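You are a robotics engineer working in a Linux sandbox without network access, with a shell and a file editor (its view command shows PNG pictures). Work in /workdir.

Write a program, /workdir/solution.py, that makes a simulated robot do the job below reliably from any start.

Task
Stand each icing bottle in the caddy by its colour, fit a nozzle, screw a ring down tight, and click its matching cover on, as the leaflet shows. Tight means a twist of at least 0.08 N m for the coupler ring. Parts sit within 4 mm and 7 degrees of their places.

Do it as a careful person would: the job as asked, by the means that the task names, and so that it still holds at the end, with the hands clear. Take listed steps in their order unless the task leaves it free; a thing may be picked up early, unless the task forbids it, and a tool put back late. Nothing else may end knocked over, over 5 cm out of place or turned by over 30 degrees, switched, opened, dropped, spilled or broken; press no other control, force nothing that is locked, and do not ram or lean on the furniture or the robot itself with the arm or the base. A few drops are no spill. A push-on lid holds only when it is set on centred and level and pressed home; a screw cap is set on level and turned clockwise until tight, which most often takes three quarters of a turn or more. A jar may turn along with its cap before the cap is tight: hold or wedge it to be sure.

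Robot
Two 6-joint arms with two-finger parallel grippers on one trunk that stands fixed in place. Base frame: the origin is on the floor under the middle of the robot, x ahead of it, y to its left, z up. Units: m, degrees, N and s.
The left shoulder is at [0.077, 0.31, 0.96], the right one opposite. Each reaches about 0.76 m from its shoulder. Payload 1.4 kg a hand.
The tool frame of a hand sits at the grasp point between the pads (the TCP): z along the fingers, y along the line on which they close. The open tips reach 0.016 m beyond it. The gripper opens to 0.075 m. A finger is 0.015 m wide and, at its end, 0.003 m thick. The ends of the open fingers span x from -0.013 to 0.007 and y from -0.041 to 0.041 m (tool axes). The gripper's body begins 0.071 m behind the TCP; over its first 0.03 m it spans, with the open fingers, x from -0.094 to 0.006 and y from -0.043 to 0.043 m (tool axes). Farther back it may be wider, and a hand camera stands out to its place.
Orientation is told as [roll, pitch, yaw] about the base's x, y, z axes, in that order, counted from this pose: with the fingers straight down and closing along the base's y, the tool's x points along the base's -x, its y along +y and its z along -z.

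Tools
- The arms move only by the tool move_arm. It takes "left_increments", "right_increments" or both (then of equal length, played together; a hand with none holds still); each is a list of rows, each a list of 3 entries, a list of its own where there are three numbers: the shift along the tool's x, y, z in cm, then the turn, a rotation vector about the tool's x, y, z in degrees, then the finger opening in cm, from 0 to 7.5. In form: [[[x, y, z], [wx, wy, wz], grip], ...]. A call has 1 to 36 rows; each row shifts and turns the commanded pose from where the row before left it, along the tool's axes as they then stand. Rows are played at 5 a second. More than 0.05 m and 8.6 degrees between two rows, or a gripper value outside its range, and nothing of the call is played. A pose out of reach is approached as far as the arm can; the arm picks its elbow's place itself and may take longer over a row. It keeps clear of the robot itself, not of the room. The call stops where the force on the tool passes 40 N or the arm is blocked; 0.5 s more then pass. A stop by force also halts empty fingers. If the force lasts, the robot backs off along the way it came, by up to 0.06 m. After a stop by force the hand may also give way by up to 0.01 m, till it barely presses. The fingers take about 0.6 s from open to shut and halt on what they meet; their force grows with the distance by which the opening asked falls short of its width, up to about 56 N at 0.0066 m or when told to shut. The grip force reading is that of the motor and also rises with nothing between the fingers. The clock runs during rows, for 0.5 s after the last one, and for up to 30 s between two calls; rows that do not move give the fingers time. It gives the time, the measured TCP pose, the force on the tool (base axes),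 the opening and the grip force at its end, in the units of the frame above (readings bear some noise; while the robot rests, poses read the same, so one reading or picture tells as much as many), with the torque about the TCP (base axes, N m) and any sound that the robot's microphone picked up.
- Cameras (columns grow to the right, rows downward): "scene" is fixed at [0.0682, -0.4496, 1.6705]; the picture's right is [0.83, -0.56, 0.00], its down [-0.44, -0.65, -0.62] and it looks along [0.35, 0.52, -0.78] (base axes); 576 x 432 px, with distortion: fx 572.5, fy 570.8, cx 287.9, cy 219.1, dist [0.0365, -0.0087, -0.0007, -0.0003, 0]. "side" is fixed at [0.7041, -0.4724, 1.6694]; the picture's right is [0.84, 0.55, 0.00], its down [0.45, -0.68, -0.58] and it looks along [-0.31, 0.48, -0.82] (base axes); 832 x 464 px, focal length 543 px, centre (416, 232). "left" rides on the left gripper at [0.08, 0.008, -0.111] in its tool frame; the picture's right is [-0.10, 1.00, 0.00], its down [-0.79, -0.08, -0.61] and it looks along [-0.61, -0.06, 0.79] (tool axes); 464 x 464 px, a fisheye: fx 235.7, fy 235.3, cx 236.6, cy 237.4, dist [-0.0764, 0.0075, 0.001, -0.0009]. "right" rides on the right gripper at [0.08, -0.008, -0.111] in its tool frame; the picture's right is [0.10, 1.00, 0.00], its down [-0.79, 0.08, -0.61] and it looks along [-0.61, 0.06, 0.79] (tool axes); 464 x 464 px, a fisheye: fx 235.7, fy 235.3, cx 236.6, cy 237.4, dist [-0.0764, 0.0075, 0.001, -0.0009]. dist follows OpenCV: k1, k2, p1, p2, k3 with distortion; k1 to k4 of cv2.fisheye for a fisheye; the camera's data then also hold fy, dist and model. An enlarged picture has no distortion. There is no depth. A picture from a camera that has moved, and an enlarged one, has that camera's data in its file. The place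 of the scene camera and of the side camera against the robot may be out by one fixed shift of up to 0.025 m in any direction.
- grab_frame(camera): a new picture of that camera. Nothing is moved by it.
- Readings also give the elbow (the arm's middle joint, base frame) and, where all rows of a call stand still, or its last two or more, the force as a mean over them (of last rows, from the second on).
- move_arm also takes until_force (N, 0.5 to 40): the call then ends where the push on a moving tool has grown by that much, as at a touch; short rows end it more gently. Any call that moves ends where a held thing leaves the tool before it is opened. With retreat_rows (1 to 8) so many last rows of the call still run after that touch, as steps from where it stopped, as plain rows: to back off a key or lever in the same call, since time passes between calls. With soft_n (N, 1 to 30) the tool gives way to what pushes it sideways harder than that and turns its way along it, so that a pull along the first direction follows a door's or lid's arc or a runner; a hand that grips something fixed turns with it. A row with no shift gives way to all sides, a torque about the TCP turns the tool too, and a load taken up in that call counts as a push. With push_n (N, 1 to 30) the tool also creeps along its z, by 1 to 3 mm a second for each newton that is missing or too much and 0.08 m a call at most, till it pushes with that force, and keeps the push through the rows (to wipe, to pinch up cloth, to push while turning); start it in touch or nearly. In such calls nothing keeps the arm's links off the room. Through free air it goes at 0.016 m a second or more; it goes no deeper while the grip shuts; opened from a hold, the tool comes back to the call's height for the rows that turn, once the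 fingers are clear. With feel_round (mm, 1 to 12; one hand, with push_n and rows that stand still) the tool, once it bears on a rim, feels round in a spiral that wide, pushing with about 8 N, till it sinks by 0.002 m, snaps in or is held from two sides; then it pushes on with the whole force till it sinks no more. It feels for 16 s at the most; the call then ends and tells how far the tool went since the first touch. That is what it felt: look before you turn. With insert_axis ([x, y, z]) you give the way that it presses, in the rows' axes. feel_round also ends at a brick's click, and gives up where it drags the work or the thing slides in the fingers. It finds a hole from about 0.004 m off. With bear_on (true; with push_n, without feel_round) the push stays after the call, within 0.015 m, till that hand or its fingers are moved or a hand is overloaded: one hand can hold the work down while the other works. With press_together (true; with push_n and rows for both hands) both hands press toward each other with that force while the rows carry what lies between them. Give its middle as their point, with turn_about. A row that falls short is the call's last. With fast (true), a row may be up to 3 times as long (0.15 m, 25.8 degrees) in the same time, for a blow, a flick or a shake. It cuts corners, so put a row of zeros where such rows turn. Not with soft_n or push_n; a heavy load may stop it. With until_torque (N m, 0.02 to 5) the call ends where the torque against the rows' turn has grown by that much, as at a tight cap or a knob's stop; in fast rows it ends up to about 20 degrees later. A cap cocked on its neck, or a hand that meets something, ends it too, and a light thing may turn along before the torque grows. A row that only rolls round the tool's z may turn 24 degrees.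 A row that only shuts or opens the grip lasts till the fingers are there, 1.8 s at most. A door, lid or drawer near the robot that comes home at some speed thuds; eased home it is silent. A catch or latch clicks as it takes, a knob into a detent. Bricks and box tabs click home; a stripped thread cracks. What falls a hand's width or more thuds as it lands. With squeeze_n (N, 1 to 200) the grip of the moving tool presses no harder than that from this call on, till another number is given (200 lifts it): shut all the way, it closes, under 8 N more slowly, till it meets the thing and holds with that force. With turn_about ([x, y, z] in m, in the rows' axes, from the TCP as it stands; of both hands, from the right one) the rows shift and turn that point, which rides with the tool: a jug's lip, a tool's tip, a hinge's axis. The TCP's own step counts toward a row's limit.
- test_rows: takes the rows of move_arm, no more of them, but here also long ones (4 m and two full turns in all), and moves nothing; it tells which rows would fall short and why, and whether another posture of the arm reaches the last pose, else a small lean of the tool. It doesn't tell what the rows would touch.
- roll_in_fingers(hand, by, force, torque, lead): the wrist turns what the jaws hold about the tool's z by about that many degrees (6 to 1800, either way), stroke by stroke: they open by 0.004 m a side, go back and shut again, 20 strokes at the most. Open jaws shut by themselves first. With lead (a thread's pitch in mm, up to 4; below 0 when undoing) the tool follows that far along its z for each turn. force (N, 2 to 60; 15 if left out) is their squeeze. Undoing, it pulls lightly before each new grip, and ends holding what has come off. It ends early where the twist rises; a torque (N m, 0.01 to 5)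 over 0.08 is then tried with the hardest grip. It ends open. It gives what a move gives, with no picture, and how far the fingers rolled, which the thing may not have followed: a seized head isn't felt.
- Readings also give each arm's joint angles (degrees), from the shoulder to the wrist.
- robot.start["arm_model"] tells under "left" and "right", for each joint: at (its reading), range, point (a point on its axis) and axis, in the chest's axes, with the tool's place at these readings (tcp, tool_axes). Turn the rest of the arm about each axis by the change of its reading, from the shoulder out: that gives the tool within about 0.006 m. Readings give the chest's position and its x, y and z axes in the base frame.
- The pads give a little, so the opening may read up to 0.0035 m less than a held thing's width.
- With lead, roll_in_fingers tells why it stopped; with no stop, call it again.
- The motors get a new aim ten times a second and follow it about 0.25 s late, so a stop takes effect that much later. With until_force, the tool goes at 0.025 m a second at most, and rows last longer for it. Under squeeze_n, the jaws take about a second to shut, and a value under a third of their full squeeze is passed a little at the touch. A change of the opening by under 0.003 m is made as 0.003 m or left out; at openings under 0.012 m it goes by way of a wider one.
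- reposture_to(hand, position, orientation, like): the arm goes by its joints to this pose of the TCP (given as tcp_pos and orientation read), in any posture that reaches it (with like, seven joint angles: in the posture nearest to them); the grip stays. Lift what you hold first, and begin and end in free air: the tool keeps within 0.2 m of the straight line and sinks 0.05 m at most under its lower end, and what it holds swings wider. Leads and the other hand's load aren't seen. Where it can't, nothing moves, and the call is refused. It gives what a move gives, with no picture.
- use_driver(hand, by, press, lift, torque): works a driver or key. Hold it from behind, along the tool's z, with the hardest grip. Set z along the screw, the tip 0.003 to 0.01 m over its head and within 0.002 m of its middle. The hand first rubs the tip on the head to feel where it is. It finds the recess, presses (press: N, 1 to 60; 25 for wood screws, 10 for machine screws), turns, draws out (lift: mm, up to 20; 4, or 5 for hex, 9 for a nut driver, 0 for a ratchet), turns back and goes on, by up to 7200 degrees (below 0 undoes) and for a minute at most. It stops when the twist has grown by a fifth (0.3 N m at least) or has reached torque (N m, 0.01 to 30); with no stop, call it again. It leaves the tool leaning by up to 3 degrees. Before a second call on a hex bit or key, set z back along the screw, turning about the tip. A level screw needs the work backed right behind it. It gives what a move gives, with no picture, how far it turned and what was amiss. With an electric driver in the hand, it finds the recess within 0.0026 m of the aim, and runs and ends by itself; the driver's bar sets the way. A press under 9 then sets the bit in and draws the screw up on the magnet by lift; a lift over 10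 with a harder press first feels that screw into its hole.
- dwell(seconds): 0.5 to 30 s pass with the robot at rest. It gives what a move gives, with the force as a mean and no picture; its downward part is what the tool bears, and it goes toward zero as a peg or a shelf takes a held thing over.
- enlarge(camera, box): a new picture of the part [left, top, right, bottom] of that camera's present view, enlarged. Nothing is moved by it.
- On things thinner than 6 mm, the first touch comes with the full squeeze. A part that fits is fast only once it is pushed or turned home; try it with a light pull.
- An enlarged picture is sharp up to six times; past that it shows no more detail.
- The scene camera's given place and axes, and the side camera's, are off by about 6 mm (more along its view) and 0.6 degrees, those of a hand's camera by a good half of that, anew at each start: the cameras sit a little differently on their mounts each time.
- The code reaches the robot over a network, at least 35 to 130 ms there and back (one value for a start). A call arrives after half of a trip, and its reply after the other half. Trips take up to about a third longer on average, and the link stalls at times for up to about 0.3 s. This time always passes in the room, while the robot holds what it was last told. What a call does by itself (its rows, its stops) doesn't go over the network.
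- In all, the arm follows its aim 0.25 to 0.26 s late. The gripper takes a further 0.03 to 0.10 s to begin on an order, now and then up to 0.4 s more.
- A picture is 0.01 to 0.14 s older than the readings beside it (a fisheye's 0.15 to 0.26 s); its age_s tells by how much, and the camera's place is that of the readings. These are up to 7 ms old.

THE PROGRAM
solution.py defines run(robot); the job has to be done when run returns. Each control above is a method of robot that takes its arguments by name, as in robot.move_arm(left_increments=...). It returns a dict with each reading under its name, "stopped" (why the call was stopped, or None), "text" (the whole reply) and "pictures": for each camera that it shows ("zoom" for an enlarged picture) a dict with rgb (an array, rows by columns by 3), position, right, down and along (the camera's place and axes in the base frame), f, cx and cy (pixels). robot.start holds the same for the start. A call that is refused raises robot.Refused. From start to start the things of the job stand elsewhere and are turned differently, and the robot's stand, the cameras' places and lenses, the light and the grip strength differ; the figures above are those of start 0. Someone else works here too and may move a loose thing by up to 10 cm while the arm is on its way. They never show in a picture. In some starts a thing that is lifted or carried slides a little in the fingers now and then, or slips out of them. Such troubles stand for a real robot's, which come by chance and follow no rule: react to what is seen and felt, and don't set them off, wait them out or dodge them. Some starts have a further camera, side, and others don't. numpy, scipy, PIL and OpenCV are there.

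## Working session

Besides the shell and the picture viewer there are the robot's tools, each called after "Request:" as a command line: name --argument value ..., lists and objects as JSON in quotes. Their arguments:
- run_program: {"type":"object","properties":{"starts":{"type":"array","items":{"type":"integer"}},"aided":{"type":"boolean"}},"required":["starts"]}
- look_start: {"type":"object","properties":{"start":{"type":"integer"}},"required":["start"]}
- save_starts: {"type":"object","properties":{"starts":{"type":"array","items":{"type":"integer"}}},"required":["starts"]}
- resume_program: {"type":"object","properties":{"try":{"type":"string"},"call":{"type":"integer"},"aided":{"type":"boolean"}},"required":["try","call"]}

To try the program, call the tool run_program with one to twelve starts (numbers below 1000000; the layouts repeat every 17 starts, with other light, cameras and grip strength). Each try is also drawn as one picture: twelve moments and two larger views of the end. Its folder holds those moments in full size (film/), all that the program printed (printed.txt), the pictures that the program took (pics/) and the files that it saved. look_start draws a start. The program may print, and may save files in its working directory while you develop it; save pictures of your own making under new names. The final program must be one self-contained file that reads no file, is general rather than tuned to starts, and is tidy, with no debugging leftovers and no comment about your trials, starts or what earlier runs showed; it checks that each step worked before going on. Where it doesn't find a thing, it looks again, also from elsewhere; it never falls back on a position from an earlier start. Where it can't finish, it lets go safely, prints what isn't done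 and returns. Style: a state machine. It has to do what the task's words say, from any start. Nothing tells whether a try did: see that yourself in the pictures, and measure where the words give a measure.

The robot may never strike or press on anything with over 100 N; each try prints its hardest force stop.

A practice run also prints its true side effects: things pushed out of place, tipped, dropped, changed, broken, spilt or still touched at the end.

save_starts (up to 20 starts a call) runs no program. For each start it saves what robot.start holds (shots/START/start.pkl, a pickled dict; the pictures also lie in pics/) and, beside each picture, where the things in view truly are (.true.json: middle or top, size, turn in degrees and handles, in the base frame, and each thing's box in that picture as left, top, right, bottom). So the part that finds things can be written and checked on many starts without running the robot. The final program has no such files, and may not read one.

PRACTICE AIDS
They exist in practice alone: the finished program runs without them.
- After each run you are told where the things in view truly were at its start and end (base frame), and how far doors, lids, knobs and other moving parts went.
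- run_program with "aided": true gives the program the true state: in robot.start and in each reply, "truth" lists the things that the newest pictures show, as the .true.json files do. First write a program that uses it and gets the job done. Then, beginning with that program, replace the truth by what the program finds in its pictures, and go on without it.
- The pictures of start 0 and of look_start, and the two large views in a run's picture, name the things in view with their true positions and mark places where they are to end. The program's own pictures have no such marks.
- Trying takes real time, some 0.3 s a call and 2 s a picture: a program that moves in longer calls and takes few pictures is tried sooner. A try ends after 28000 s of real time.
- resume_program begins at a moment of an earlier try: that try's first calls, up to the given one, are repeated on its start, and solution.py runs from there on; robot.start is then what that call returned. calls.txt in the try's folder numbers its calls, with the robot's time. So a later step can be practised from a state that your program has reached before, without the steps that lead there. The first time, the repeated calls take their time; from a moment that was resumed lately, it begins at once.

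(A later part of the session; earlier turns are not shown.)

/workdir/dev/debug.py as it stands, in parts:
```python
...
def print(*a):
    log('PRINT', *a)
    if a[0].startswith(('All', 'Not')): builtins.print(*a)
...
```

```bash
cd /workdir && python3 -c "
import cv2
im=cv2.imread('runs/029_start220/film.png');print(im.shape)
h=im.shape[0]
cv2.imwrite('view/m.png',im[int(h*.55):])
"; sed -n 168,260p src/b_vision.py | head -100; cat dev/debug.py dev/stop.py dev/x3.py dev/build.py dev/rp.py
```

```text
(1000, 1280, 3)
                    parts.append(Edges.line(out * r0 + UP * z0, out * r1 + UP * z1, -out, cue, gap))
        edges = Edges.join(parts)
        return edges.only(~self.hides(edges.points, eye, -0.15 * MM))


def box_hides(points, eye, normals, offsets):
    """Which points the convex solid {normals . x <= offsets} hides from the eye."""
    start = offsets - normals @ eye
    pace = (points - eye) @ normals.T
    with np.errstate(divide="ignore", invalid="ignore"):
        share = start / pace
    enter = np.where(pace < 0, share, 0).max(1)
    leave = np.where(pace >= 0, share, 1).min(1)
    return enter < np.minimum(leave, 1)


class Block:
    """A convex solid, given by its faces' outward NORMALS and their OFFSETS from the origin."""

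    NORMALS = OFFSETS = None
    finest, least = 3 * MM, 0.55

    def hides(self, points, eye, grow):
        return box_hides(points, eye, self.NORMALS, self.OFFSETS + grow)

    def distance(self, points):
        return (points @ self.NORMALS.T - self.OFFSETS).max(-1)


class Plate(Block):
    """The robot's cross plate, on which both arms stand, in the base frame."""

    NORMALS = np.array([[1, 0, 0], [0, 1, 0], [0, -1, 0], [0, 0, 1.0]])
    OFFSETS = np.array([0.163, 0.435, 0.435, 0.85])
    middle, span = np.zeros(3), np.inf


class Leaflet(Block):
    """The leaflet on its stand, with the middle of its lower edge at the origin, leaning towards +x."""

    HALF, LEAN, HEIGHT = 0.215, 35 * DEG, 0.27
    NORMALS = np.array([[-np.cos(LEAN), 0, np.sin(LEAN)], [1, 0, 0], [0, 1, 0], [0, -1, 0], [0, 0, 1]])
    OFFSETS = np.array([0, 0.2, HALF, HALF, HEIGHT])
    name, middle, span = "leaflet", np.zeros(3), HALF

    def edges(self, eye, gap):
        slope, half = np.array([np.sin(self.LEAN), 0, np.cos(self.LEAN)]), np.array([0, self.HALF, 0])
        sides = [Edges.line(k * half, k * half + 0.05 * slope, -k * unit(half), LIGHT, gap) for k in (1, -1)]
        return Edges.join(sides + [Edges.line(-half, half, slope, LIGHT, 3 * gap)])


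class Caddy(Block):
    """The wooden block, with its foot's middle at the origin and its holes along x, pink to blue."""

    HALF = np.array([133, 40]) * MM
    HEIGHT, FLOOR = 28 * MM, 8 * MM
    HOLES = (np.arange(4) - 1.5) * 66 * MM
    HOLE_RADIUS = 21 * MM
    TAG_Y, TAG_HALF = -31 * MM, np.array([18, 6]) * MM
    TAGS = np.c_[HOLES, [TAG_Y] * 4, [HEIGHT] * 4]
    NORMALS = np.array([[1, 0, 0], [-1, 0, 0], [0, 1, 0], [0, -1, 0], [0, 0, 1.0]])
    OFFSETS = np.r_[np.repeat(HALF, 2), HEIGHT]
    name, middle, span = "caddy", UP * HEIGHT, 0.14

    def frame(self, centre, half, trim, cue, gap):
        lines = []
        for k in range(4):
            out, along = flat(k * np.pi / 2), flat((k + 1) * np.pi / 2)
            middle, reach = centre + out * half[k % 2], along * (half[1 - k % 2] - trim)
            lines.append(Edges.line(middle - reach, middle + reach, -out, cue, gap))
        return lines

    def edges(self, eye, gap):
        gap *= 2
        parts = self.frame(self.middle, self.HALF, 6 * MM, ANY, gap * 1.5)
        for tag in self.TAGS:
            parts.append(Edges.circle(tag * [1, 0, 1], self.HOLE_RADIUS, ANY, gap))
            parts += self.frame(tag, self.TAG_HALF, MM, TINT, gap * 0.7)
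        return Edges.join(parts)


class Fingers:
    """The gripper as its own camera sees it, in the tool frame."""

    OUTER = np.array([[6, 3.4, 13], [6, 5.7, 0], [6, 7.5, -10], [6, 15.7, -30], [6, 23.9, -50]]) * MM
    INNER = np.array([[-8.2, 0.1, 12], [-18.5, 0.1, 0], [-34.5, 1.6, -15], [-46.8, 2.3, -30]]) * MM
    name, middle, span = "fingers", np.zeros(3), 0.07

    def __init__(self, opening):
        self.half = opening / 2

    def hides(self, points, eye, grow):
        hidden = box_hides(points, eye, np.array([[1, 0, 0], [-1, 0, 0], [0, 1, 0], [0, -1, 0], [0, 0, 1.0]]),


# ---- development hooks
import builtins, pickle, time, os
np.set_printoptions(precision=4, suppress=True, linewidth=200)
_LOG = open(os.environ.get('LOGTO', 'log.txt'), 'a')
_N = [0]; _REC = []; _TRUTH = [None]; _T0 = time.time()
def log(*a): builtins.print(*a, file=_LOG, flush=True)
def print(*a):
    log('PRINT', *a)
    if a[0].startswith(('All', 'Not')): builtins.print(*a)
def mm(v): return (np.asarray(v) * 1e3).round(1).tolist()
def dg(v): return (np.asarray(v) / DEG).round(1).tolist()
_call = Link.call
def _logged(self, control, **k):
    r = _call(self, control, **k); _N[0] += 1
    if control in ('grab_frame', 'enlarge'):
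        _TRUTH[0] = r.get('truth'); return r
    for a in self.arms:
        if a.side + '_increments' in k or k.get('hand') == a.side:
            extra = [l for l in r['text'].split('\n') if not l.startswith(('left_', 'right_', 'clock', 'chest', 'left joints', 'right joints'))]
            a._line = (f"#{_N[0]} t{r['clock']} {a.side[0]} n{len(k.get(a.side + '_increments', []))}", {x: y for x, y in k.items() if 'increments' not in x} or '', mm(a.pose.apply(PINCH)), 'F', r[a.side + '_force'], 'T', r[a.side + '_wrist_torque'], 'o', round(a.opening * 1e3, 1), r[a.side + '_gripper_force'], r['stopped'] or '', extra or '')
    return r
Link.call = _logged
_play = Arm.play
def _played(self, path, *a, **k):
    self._line = (); out = _play(self, path, *a, **k)
    log(*self._line, 'lag', mm(self.read.p - self.command.p))
    _REC.append((_N[0], self.side, self.q.copy(), self.command.p, self.command.R, self.read.p, self.read.R, self.value('force'), self.value('wrist_torque')))
    return out
Arm.play = _played
_update = Belief.update
def _updated(self, H, fit, floor): _update(self, H, fit, floor)
_fit = View.fit; _FITS = []
def _fitted(self, *a, **k):
    f = _fit(self, *a, **k); _FITS.append((self, f)); return f
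View.fit = _fitted
_photo = Arm.photograph
def _photographed(self, *a):
    pic = _photo(self, *a); _flush(); pic.n = _N[0]; pic.draw = (255 * (pic.rgb[..., ::-1] / 255.) ** .7).astype(np.uint8).copy(); _PIC.append(pic); return pic
Arm.photograph = _photographed
_PIC = []
def _flush():
    while _PIC:
        pic = _PIC.pop(); os.makedirs('dbg', exist_ok=True); cv2.imwrite(f'dbg/{pic.n:04d}.jpg', pic.draw[::-1, ::-1], [1, 90])
_see = World.see
def _seen(self, arm, picture, thing, **k):
    del _FITS[:]; p0 = thing.pose; out = _see(self, arm, picture, thing, **k)
    fits = [(v, f) for v, f in _FITS if f]
    if fits and hasattr(picture, 'draw'):
        v, f = fits[0]; best = max(fits, key=lambda x: x[1].quality)[1]
        if out != HIDDEN or thing.in_hand:
            p = thing.pose; e = ''
            if _TRUTH[0] and out == SEEN:
                c = [t for t in _TRUTH[0] if t['name'].endswith(thing.shape.name) or thing.shape is COVER and 'cover' in t['name']]
                c = [np.r_[t['centre'][:2], t['foot_top_z'][0]] - np.r_[thing.middle[:2], p.p[2]] for t in c]
                c = min(c, key=np.linalg.norm, default=None)
                if c is not None and np.linalg.norm(c) < .03: e = f'ERR{(-c * 1e3).round().astype(int).tolist()}'
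            log(f"   see{arm.side[0]}#{picture.n} {thing}{'*' if thing.in_hand else ''} q" + '/'.join(f'{x.quality:.2f}' for _, x in fits), f"sh{f.share:.2f} n0 d", mm(f.pose.p - p0.p), dg(angle_between(f.pose.axis, p0.axis)), 'own', mm(thing.own.p), 'lean', dg(angle_between(p.axis, UP)), e, '' if out == SEEN else out.upper())
        for u in v.outline(thing.shape, (f if out == SEEN and len(fits) == 1 else best).pose, 5)[1]:
            x, y = np.round(u).astype(int); picture.draw[y, x] = {SEEN: (0, 255, 0), HIDDEN: (255, 255, 0), MISSING: (0, 0, 255)}[out]
    return out
World.see = _seen
def _wrap(name):
    inner = getattr(Job, name)
    def state(self):
        if os.environ.get('CK', '1') == '1' and name in ('choose', 'lower', 'screw', 'search', 'recover'): save(self, name)
        g = self.grasp
        log(f'== {name} real{time.time() - _T0:.0f}', self.step and (self.step[0].name, COLOUR_NAMES[self.step[1]]), self.part or '',
            (g.arm.side, 'tilt', dg(np.arctan2(-g.hold.axis[0], -g.hold.axis[2])), 'yaw', dg(g.yaw), round(float(g.score), 2)) if g and name in ('fetch', 'lower') else '', self.spot and ('SPOT', mm(self.spot.foot.p)) or '')
        if STOP(self, name): _flush(); pickle.dump(_REC, open('rec.pkl', 'wb')); return None
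        try: return inner(self)
        except Trouble: raise
        except Exception:
            import traceback; log('CRASH', traceback.format_exc()); builtins.print('CRASH'); return None
        finally:
            _flush()
            if name == 'finish': pickle.dump(_REC, open('rec.pkl', 'wb'))
    state.__name__ = name; setattr(Job, name, state)
for _n in ('survey', 'search', 'choose', 'fetch', 'carry', 'lower', 'set_down', 'release', 'inspect', 'press', 'press_on_top', 'screw', 'recover', 'finish', 'review', 'set_upright', 'unscrew'):
    if hasattr(Job, _n): _wrap(_n)
def STOP(job, name): return False
class _P(pickle.Pickler):
    def persistent_id(s, o):
        if isinstance(o, type) and globals().get(o.__name__) is o: return 'g:' + o.__name__
        if isinstance(o, (Lathe, Block)): return 'g:' + o.name.upper()
        if o is s.robot: return 'robot'
def save(job, name):
    os.makedirs('ck', exist_ok=True); link = job.world.link; state = link.state
    link.state = {k: v for k, v in state.items() if k != 'pictures'}
    for a in job.world.arms: a.lens.soft = a.lens.rgb = a.lens.classes = None
    with open(f'ck/{_N[0]:04d}_{name}.ck', 'wb') as f:
        p = _P(f); p.robot = link.robot; p.dump((job, _N[0]))
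    link.state = state
def load(robot, path):
    class U(pickle.Unpickler):
        def persistent_load(s, i): return robot if i == 'robot' else globals()[i[2:]]
    job, _N[0] = U(open(path, 'rb')).load(); return job
def resume(robot, path):
    job = load(robot, path); job.survey = getattr(job, path.split('/')[-1][5:-3]); job.run()
def STOP(job, name): return job.troubles > 13 or name == 'search' and job.searches[job.sought()[0]] >= 1 and job.sought()[0].last_place is not None
_see_all = World.see_all
_REL = {}
def _seen_all(self, arm, picture):
    T = _TRUTH[0] or []; out = []
    for b in T:
        if b['name'].endswith('bottle'):
            for r in T:
                if r['name'].endswith('ring') and np.hypot(*(np.array(r['centre'][:2]) - b['centre'][:2])) < .008 and r['centre'][2] < .842:
                    rel = int(wrap((r['yaw'] - b['yaw']) * DEG) / DEG); c = b['name'][:2]
                    if _REL.get(c) is None or abs(wrap((rel - _REL[c]) * DEG)) > 1.5 * DEG: out.append(f"{c} {rel} z{r['centre'][2]}"); _REL[c] = rel
    if out: log('REL', picture.n, *out)
    return _see_all(self, arm, picture)
World.see_all = _seen_all
#!/usr/bin/env python3
# build.py [extra files...]: src/*.py + extras -> solution.py
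import glob,sys,os
os.chdir('/workdir')
s=''.join(open(f).read() for f in sorted(glob.glob('src/*.py'))+sys.argv[1:])
compile(s,'solution.py','exec');open('solution.py','w').write(s);print(len(s.splitlines()),'lines')
# offline vision replay: for n,job,arm,pic in replay(run, ck_number, upto)
import sys,os,glob,json,pickle,re,subprocess,importlib.util,numpy as np,cv2
os.environ['LOGTO']=os.environ.get('LOGTO','/tmp/rp.log');os.environ['CK']='0'
src=''.join(open(f).read() for f in sorted(glob.glob('/workdir/src/*.py'))+['/workdir/dev/debug.py'])
open('/tmp/sol_dev.py','w').write(src);sys.path.insert(0,'/tmp');import sol_dev as S
_M={}
def pic_data(run,n):
    if run not in _M:
        a=sorted(int(x[:4]) for x in os.listdir(run+'/dbg'));b=sorted((x for x in os.listdir(run+'/pics') if x.endswith('.json') and 'true' not in x and not x.startswith('000')),key=lambda x:int(x.split('_')[0]))
        _M[run]=dict(zip(a,b))
    if n not in _M[run]: return None
    f=[run+'/pics/'+_M[run][n]]
    d=json.load(open(f[0]));d['rgb']=cv2.imread(f[0][:-4]+'png')[...,::-1].copy();return d
_C={}
def replay(run,n0,upto,state=None):
    run=glob.glob(f'/workdir/runs/{run}')[0]
    if run not in _C:
        op={int(m[1]):float(m[2])/1e3 for m in re.finditer(r'^#(\d+) .* o ([\d.]+) ',open(run+'/log.txt').read(),re.M)}
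        _C[run]=({r[0]:r for r in pickle.load(open(run+'/rec.pkl','rb'))},op)
    rec,op=_C[run]
    job=S.load(object(),glob.glob(f'{run}/ck/{n0:04d}_{state or "*"}.ck')[0]);w=job.world
    for n in range(n0+1,upto+1):
        if n in rec:
            r=rec[n];a=getattr(w,r[1]);a.model.moved(r[2]-a.q);a.q=r[2];a.read=S.Pose(r[5],r[6]);w.link.state[r[1]+'_opening']=op.get(n,a.opening)
            continue
        d=pic_data(run,n)
        if d is None: continue
        p=S.Picture(d);a=min(w.arms,key=lambda a:np.linalg.norm(a.camera.p-p.given.p));a.read=p.given@a.model.mount.inverse()
        p.n=n;p.draw=(255*(p.rgb[...,::-1]/255.)**.7).astype(np.uint8).copy()
        yield n,job,a,p
def cks(run,state):
    return [int(os.path.basename(f)[:4]) for f in sorted(glob.glob(f'/workdir/runs/{run}/ck/*_{state}.ck'))]
```

View /workdir/view/m.png

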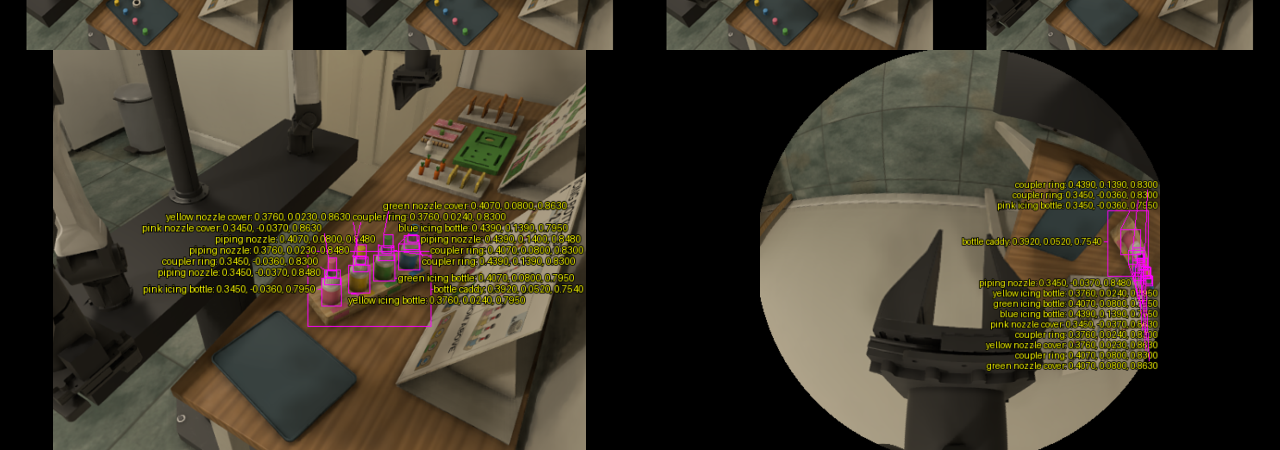

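```bash
cd /workdir && ls runs/029_start220/film && python3 -c "
import cv2,glob
f=sorted(glob.glob('runs/029_start220/film/*'))[-1]
im=cv2.imread(f);print(im.shape)
h,w=im.shape[:2]
c=im[int(h*.3):int(h*.75),int(w*.42):int(w*.8)]
cv2.imwrite('view/m.png',cv2.resize(c,None,fx=4,fy=4,interpolation=cv2.INTER_CUBIC))
"
```

```text
00_0s.png
01_53s.png
02_100s.png
03_178s.png
04_279s.png
05_425s.png
06_615s.png
07_761s.png
08_939s.png
09_1223s.png
10_1505s.png
11_1796s.png
(400, 640, 3)
```

View /workdir/view/m.png

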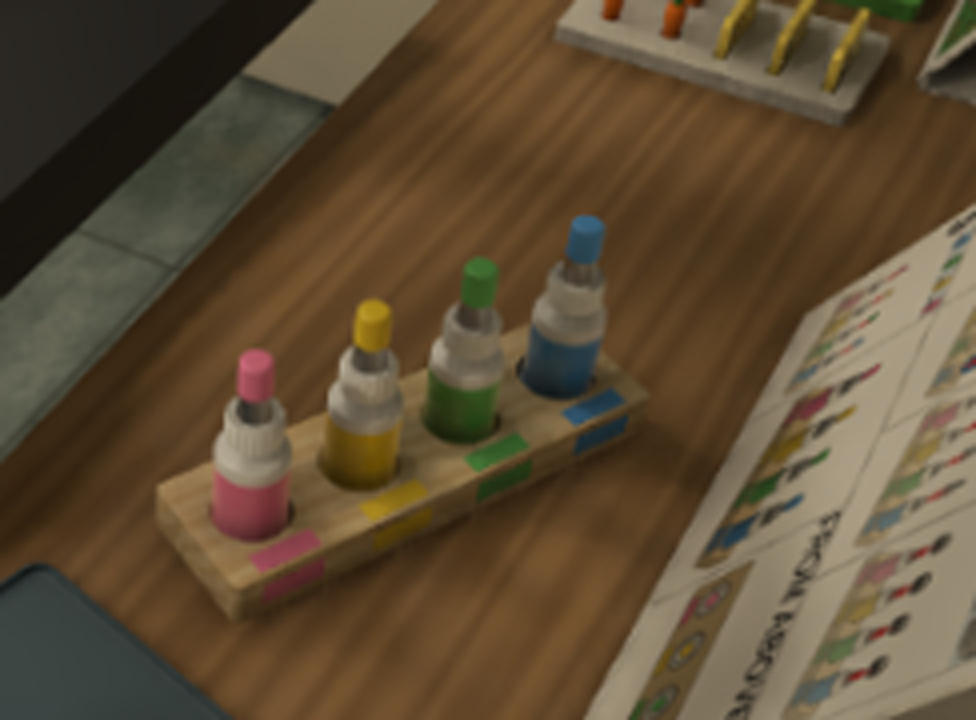

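```bash
cd /workdir && cat dev/r.py dev/dry.py dev/lint.py dev/w.sh dev/s.sh; cat runs/029_start222/printed.txt; grep -n -i "left the\|slip\|stopped" runs/029_start222/calls.txt | head -5; sed -n 55,66p runs/029_start215/calls.txt | cut -c1-200
```

```text
def sub(f,*pairs):
    p='/workdir/src/'+f if not f.startswith(('dev','/','src')) else f;s=open(p).read()
    for a,b in zip(pairs[::2],pairs[1::2]):
        assert s.count(a)==1,(s.count(a),a[:70]);s=s.replace(a,b)
    open(p,'w').write(s)
def cut(f,start,end,new):
    p='/workdir/src/'+f if not f.startswith(('dev','/','src')) else f;s=open(p).read();assert s.count(start)==1,(s.count(start),start)
    a=s.index(start);b=s.index(end,a+1) if end else len(s);open(p,'w').write(s[:a]+new+s[b:])
# plans the whole job from a run's first full checkpoint, without moving
from rp import *
import time
DEG=S.DEG
for arg in sys.argv[1:]:
    run,*sh=arg.split(',');sh=np.r_[[float(x)/1e3 for x in sh],0,0,0,0][:4]
    d=sorted(glob.glob(f'/workdir/runs/*_start{run}'))
    job=None
    for dd in d[::-1]:
        for f in sorted(glob.glob(dd+'/ck/*_choose.ck'))[:6]:
            try: j=S.load(object(),f)
            except Exception as e: break
            if not j.world.unfound() and not any(p.holder for p in j.world.parts): job=j;break
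        if job: break
    if not job: print(run,'no ck');continue
    job.__dict__.setdefault('shunned',[]);w=job.world;out=[];t=time.time()
    for th in w.things:
        k=sh[:2] if th in (w.caddy,w.leaflet) else sh[2:]
        th.anchor=th.anchor.shifted(np.r_[k,0])
    out.append(str(w.caddy.pose.p[:2].round(3)))
    while True:
        try: st=S.Job.__dict__['choose'](job).__name__
        except S.Trouble as e: out.append(f'TROUBLE {e}');break
        if st=='fetch':
            g=job.grasp;out.append(f"{job.part.shape.name[0]}{g.arm.side[0].upper()}{g.tilt/DEG:.0f}{'*' if job.spot else ''}")
            if job.spot: job.part.put(job.spot.foot,S.sigmas(1,1,1,0))
            else:
                c,p=job.seat_of(*job.step);job.part.put(p,S.sigmas(1,1,1,0),c);job.part.fast=job.part.shape is S.COVER
        elif st=='screw':
            g,a,b=S.Planner(w,job.AMPLE_MARGIN).stroke(job.site_of(job.part));out.append(f'({(a-b)/DEG:.0f})');job.part.fast=True;job.part.anchor=job.part.anchor.shifted(-.006*S.UP)
        else: break
        if len(out)>60: break
    print(arg,int(run)%17,' '.join(out),f'{time.time()-t:.0f}s',flush=True)
import ast,re,sys,collections
src=open('/workdir/solution.py').read();t=ast.parse(src)
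names=collections.Counter(re.findall(r'[A-Za-z_]\w*',src))
for n in ast.walk(t):
    if isinstance(n,(ast.FunctionDef,ast.ClassDef)) and names[n.name]<2: print('unused def',n.name,n.lineno)
    if isinstance(n,ast.Name) and isinstance(n.ctx,ast.Store) and names[n.id]<2: print('unused name',n.id,n.lineno)
    if isinstance(n,ast.Attribute) and isinstance(n.ctx,ast.Store):
        if not any(isinstance(m,ast.Attribute) and m.attr==n.attr and isinstance(m.ctx,ast.Load) for m in ast.walk(t)): print('unused attr',n.attr,n.lineno)
    if isinstance(n,ast.FunctionDef):
        st={m.id for m in ast.walk(n) if isinstance(m,ast.Name) and isinstance(m.ctx,ast.Store)}|{a.arg for a in n.args.args}
        ld={m.id for m in ast.walk(n) if isinstance(m,ast.Name) and isinstance(m.ctx,ast.Load)}
        u=st-ld-{'_','self'}
        if u: print('unused local',n.name,u,n.lineno)
for i,l in enumerate(src.splitlines(),1):
    if len(l)>120: print('long',i,len(l))
#!/bin/bash
# w.sh start batch from to [grep -v pattern]: log lines between call numbers
W=${W:-150} /workdir/dev/l.sh $1 $2 | awk -v a=$3 -v b=$4 '{if(match($0,/#[0-9]+/)) n=substr($0,RSTART+1,RLENGTH-1)+0; if(n>=a&&n<=b) print}' | sed -E 's/ t[0-9.]+ / /; s/ T \[[^]]*\]//; s/ n[0-9]+ d / d/' | grep -vE "${5:-zzzz}"
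#!/bin/bash
# s.sh batch : troubles with the call numbers
for d in /workdir/runs/$1_start*; do echo "## $(basename $d) $(grep -E '^#' $d/log.txt | tail -1 | cut -d' ' -f1,2) $(grep '^==' $d/log.txt | tail -1 | cut -d' ' -f3) searches $(grep -c '== search' $d/log.txt) miss $(grep -c MISSING $d/log.txt)"; awk '/^#/{n=$1} /^==/{s=$0} /PRINT|CRASH/{sub(/PRINT/,"");print "  ",n,$0}' $d/log.txt | cut -c1-${W:-150}; done
carry: the left arm stopped: stopped in row 5 (left hand): the held thing left the tool; the commanded pose is now the measured one
fetch: the nozzle is not where it was
carry: things have moved where the green cover is to go
All four bottles are fitted.
55 82.0 s move_arm
56 82.7 s move_arm
57 84.7 s move_arm
58 86.0 s move_arm
59 87.1 s dwell
60 87.2 s enlarge
61 89.7 s move_arm
62 90.5 s move_arm
63 92.0 s move_arm
64 93.1 s dwell
65 93.2 s grab_frame
66 95.4 s move_arm
```

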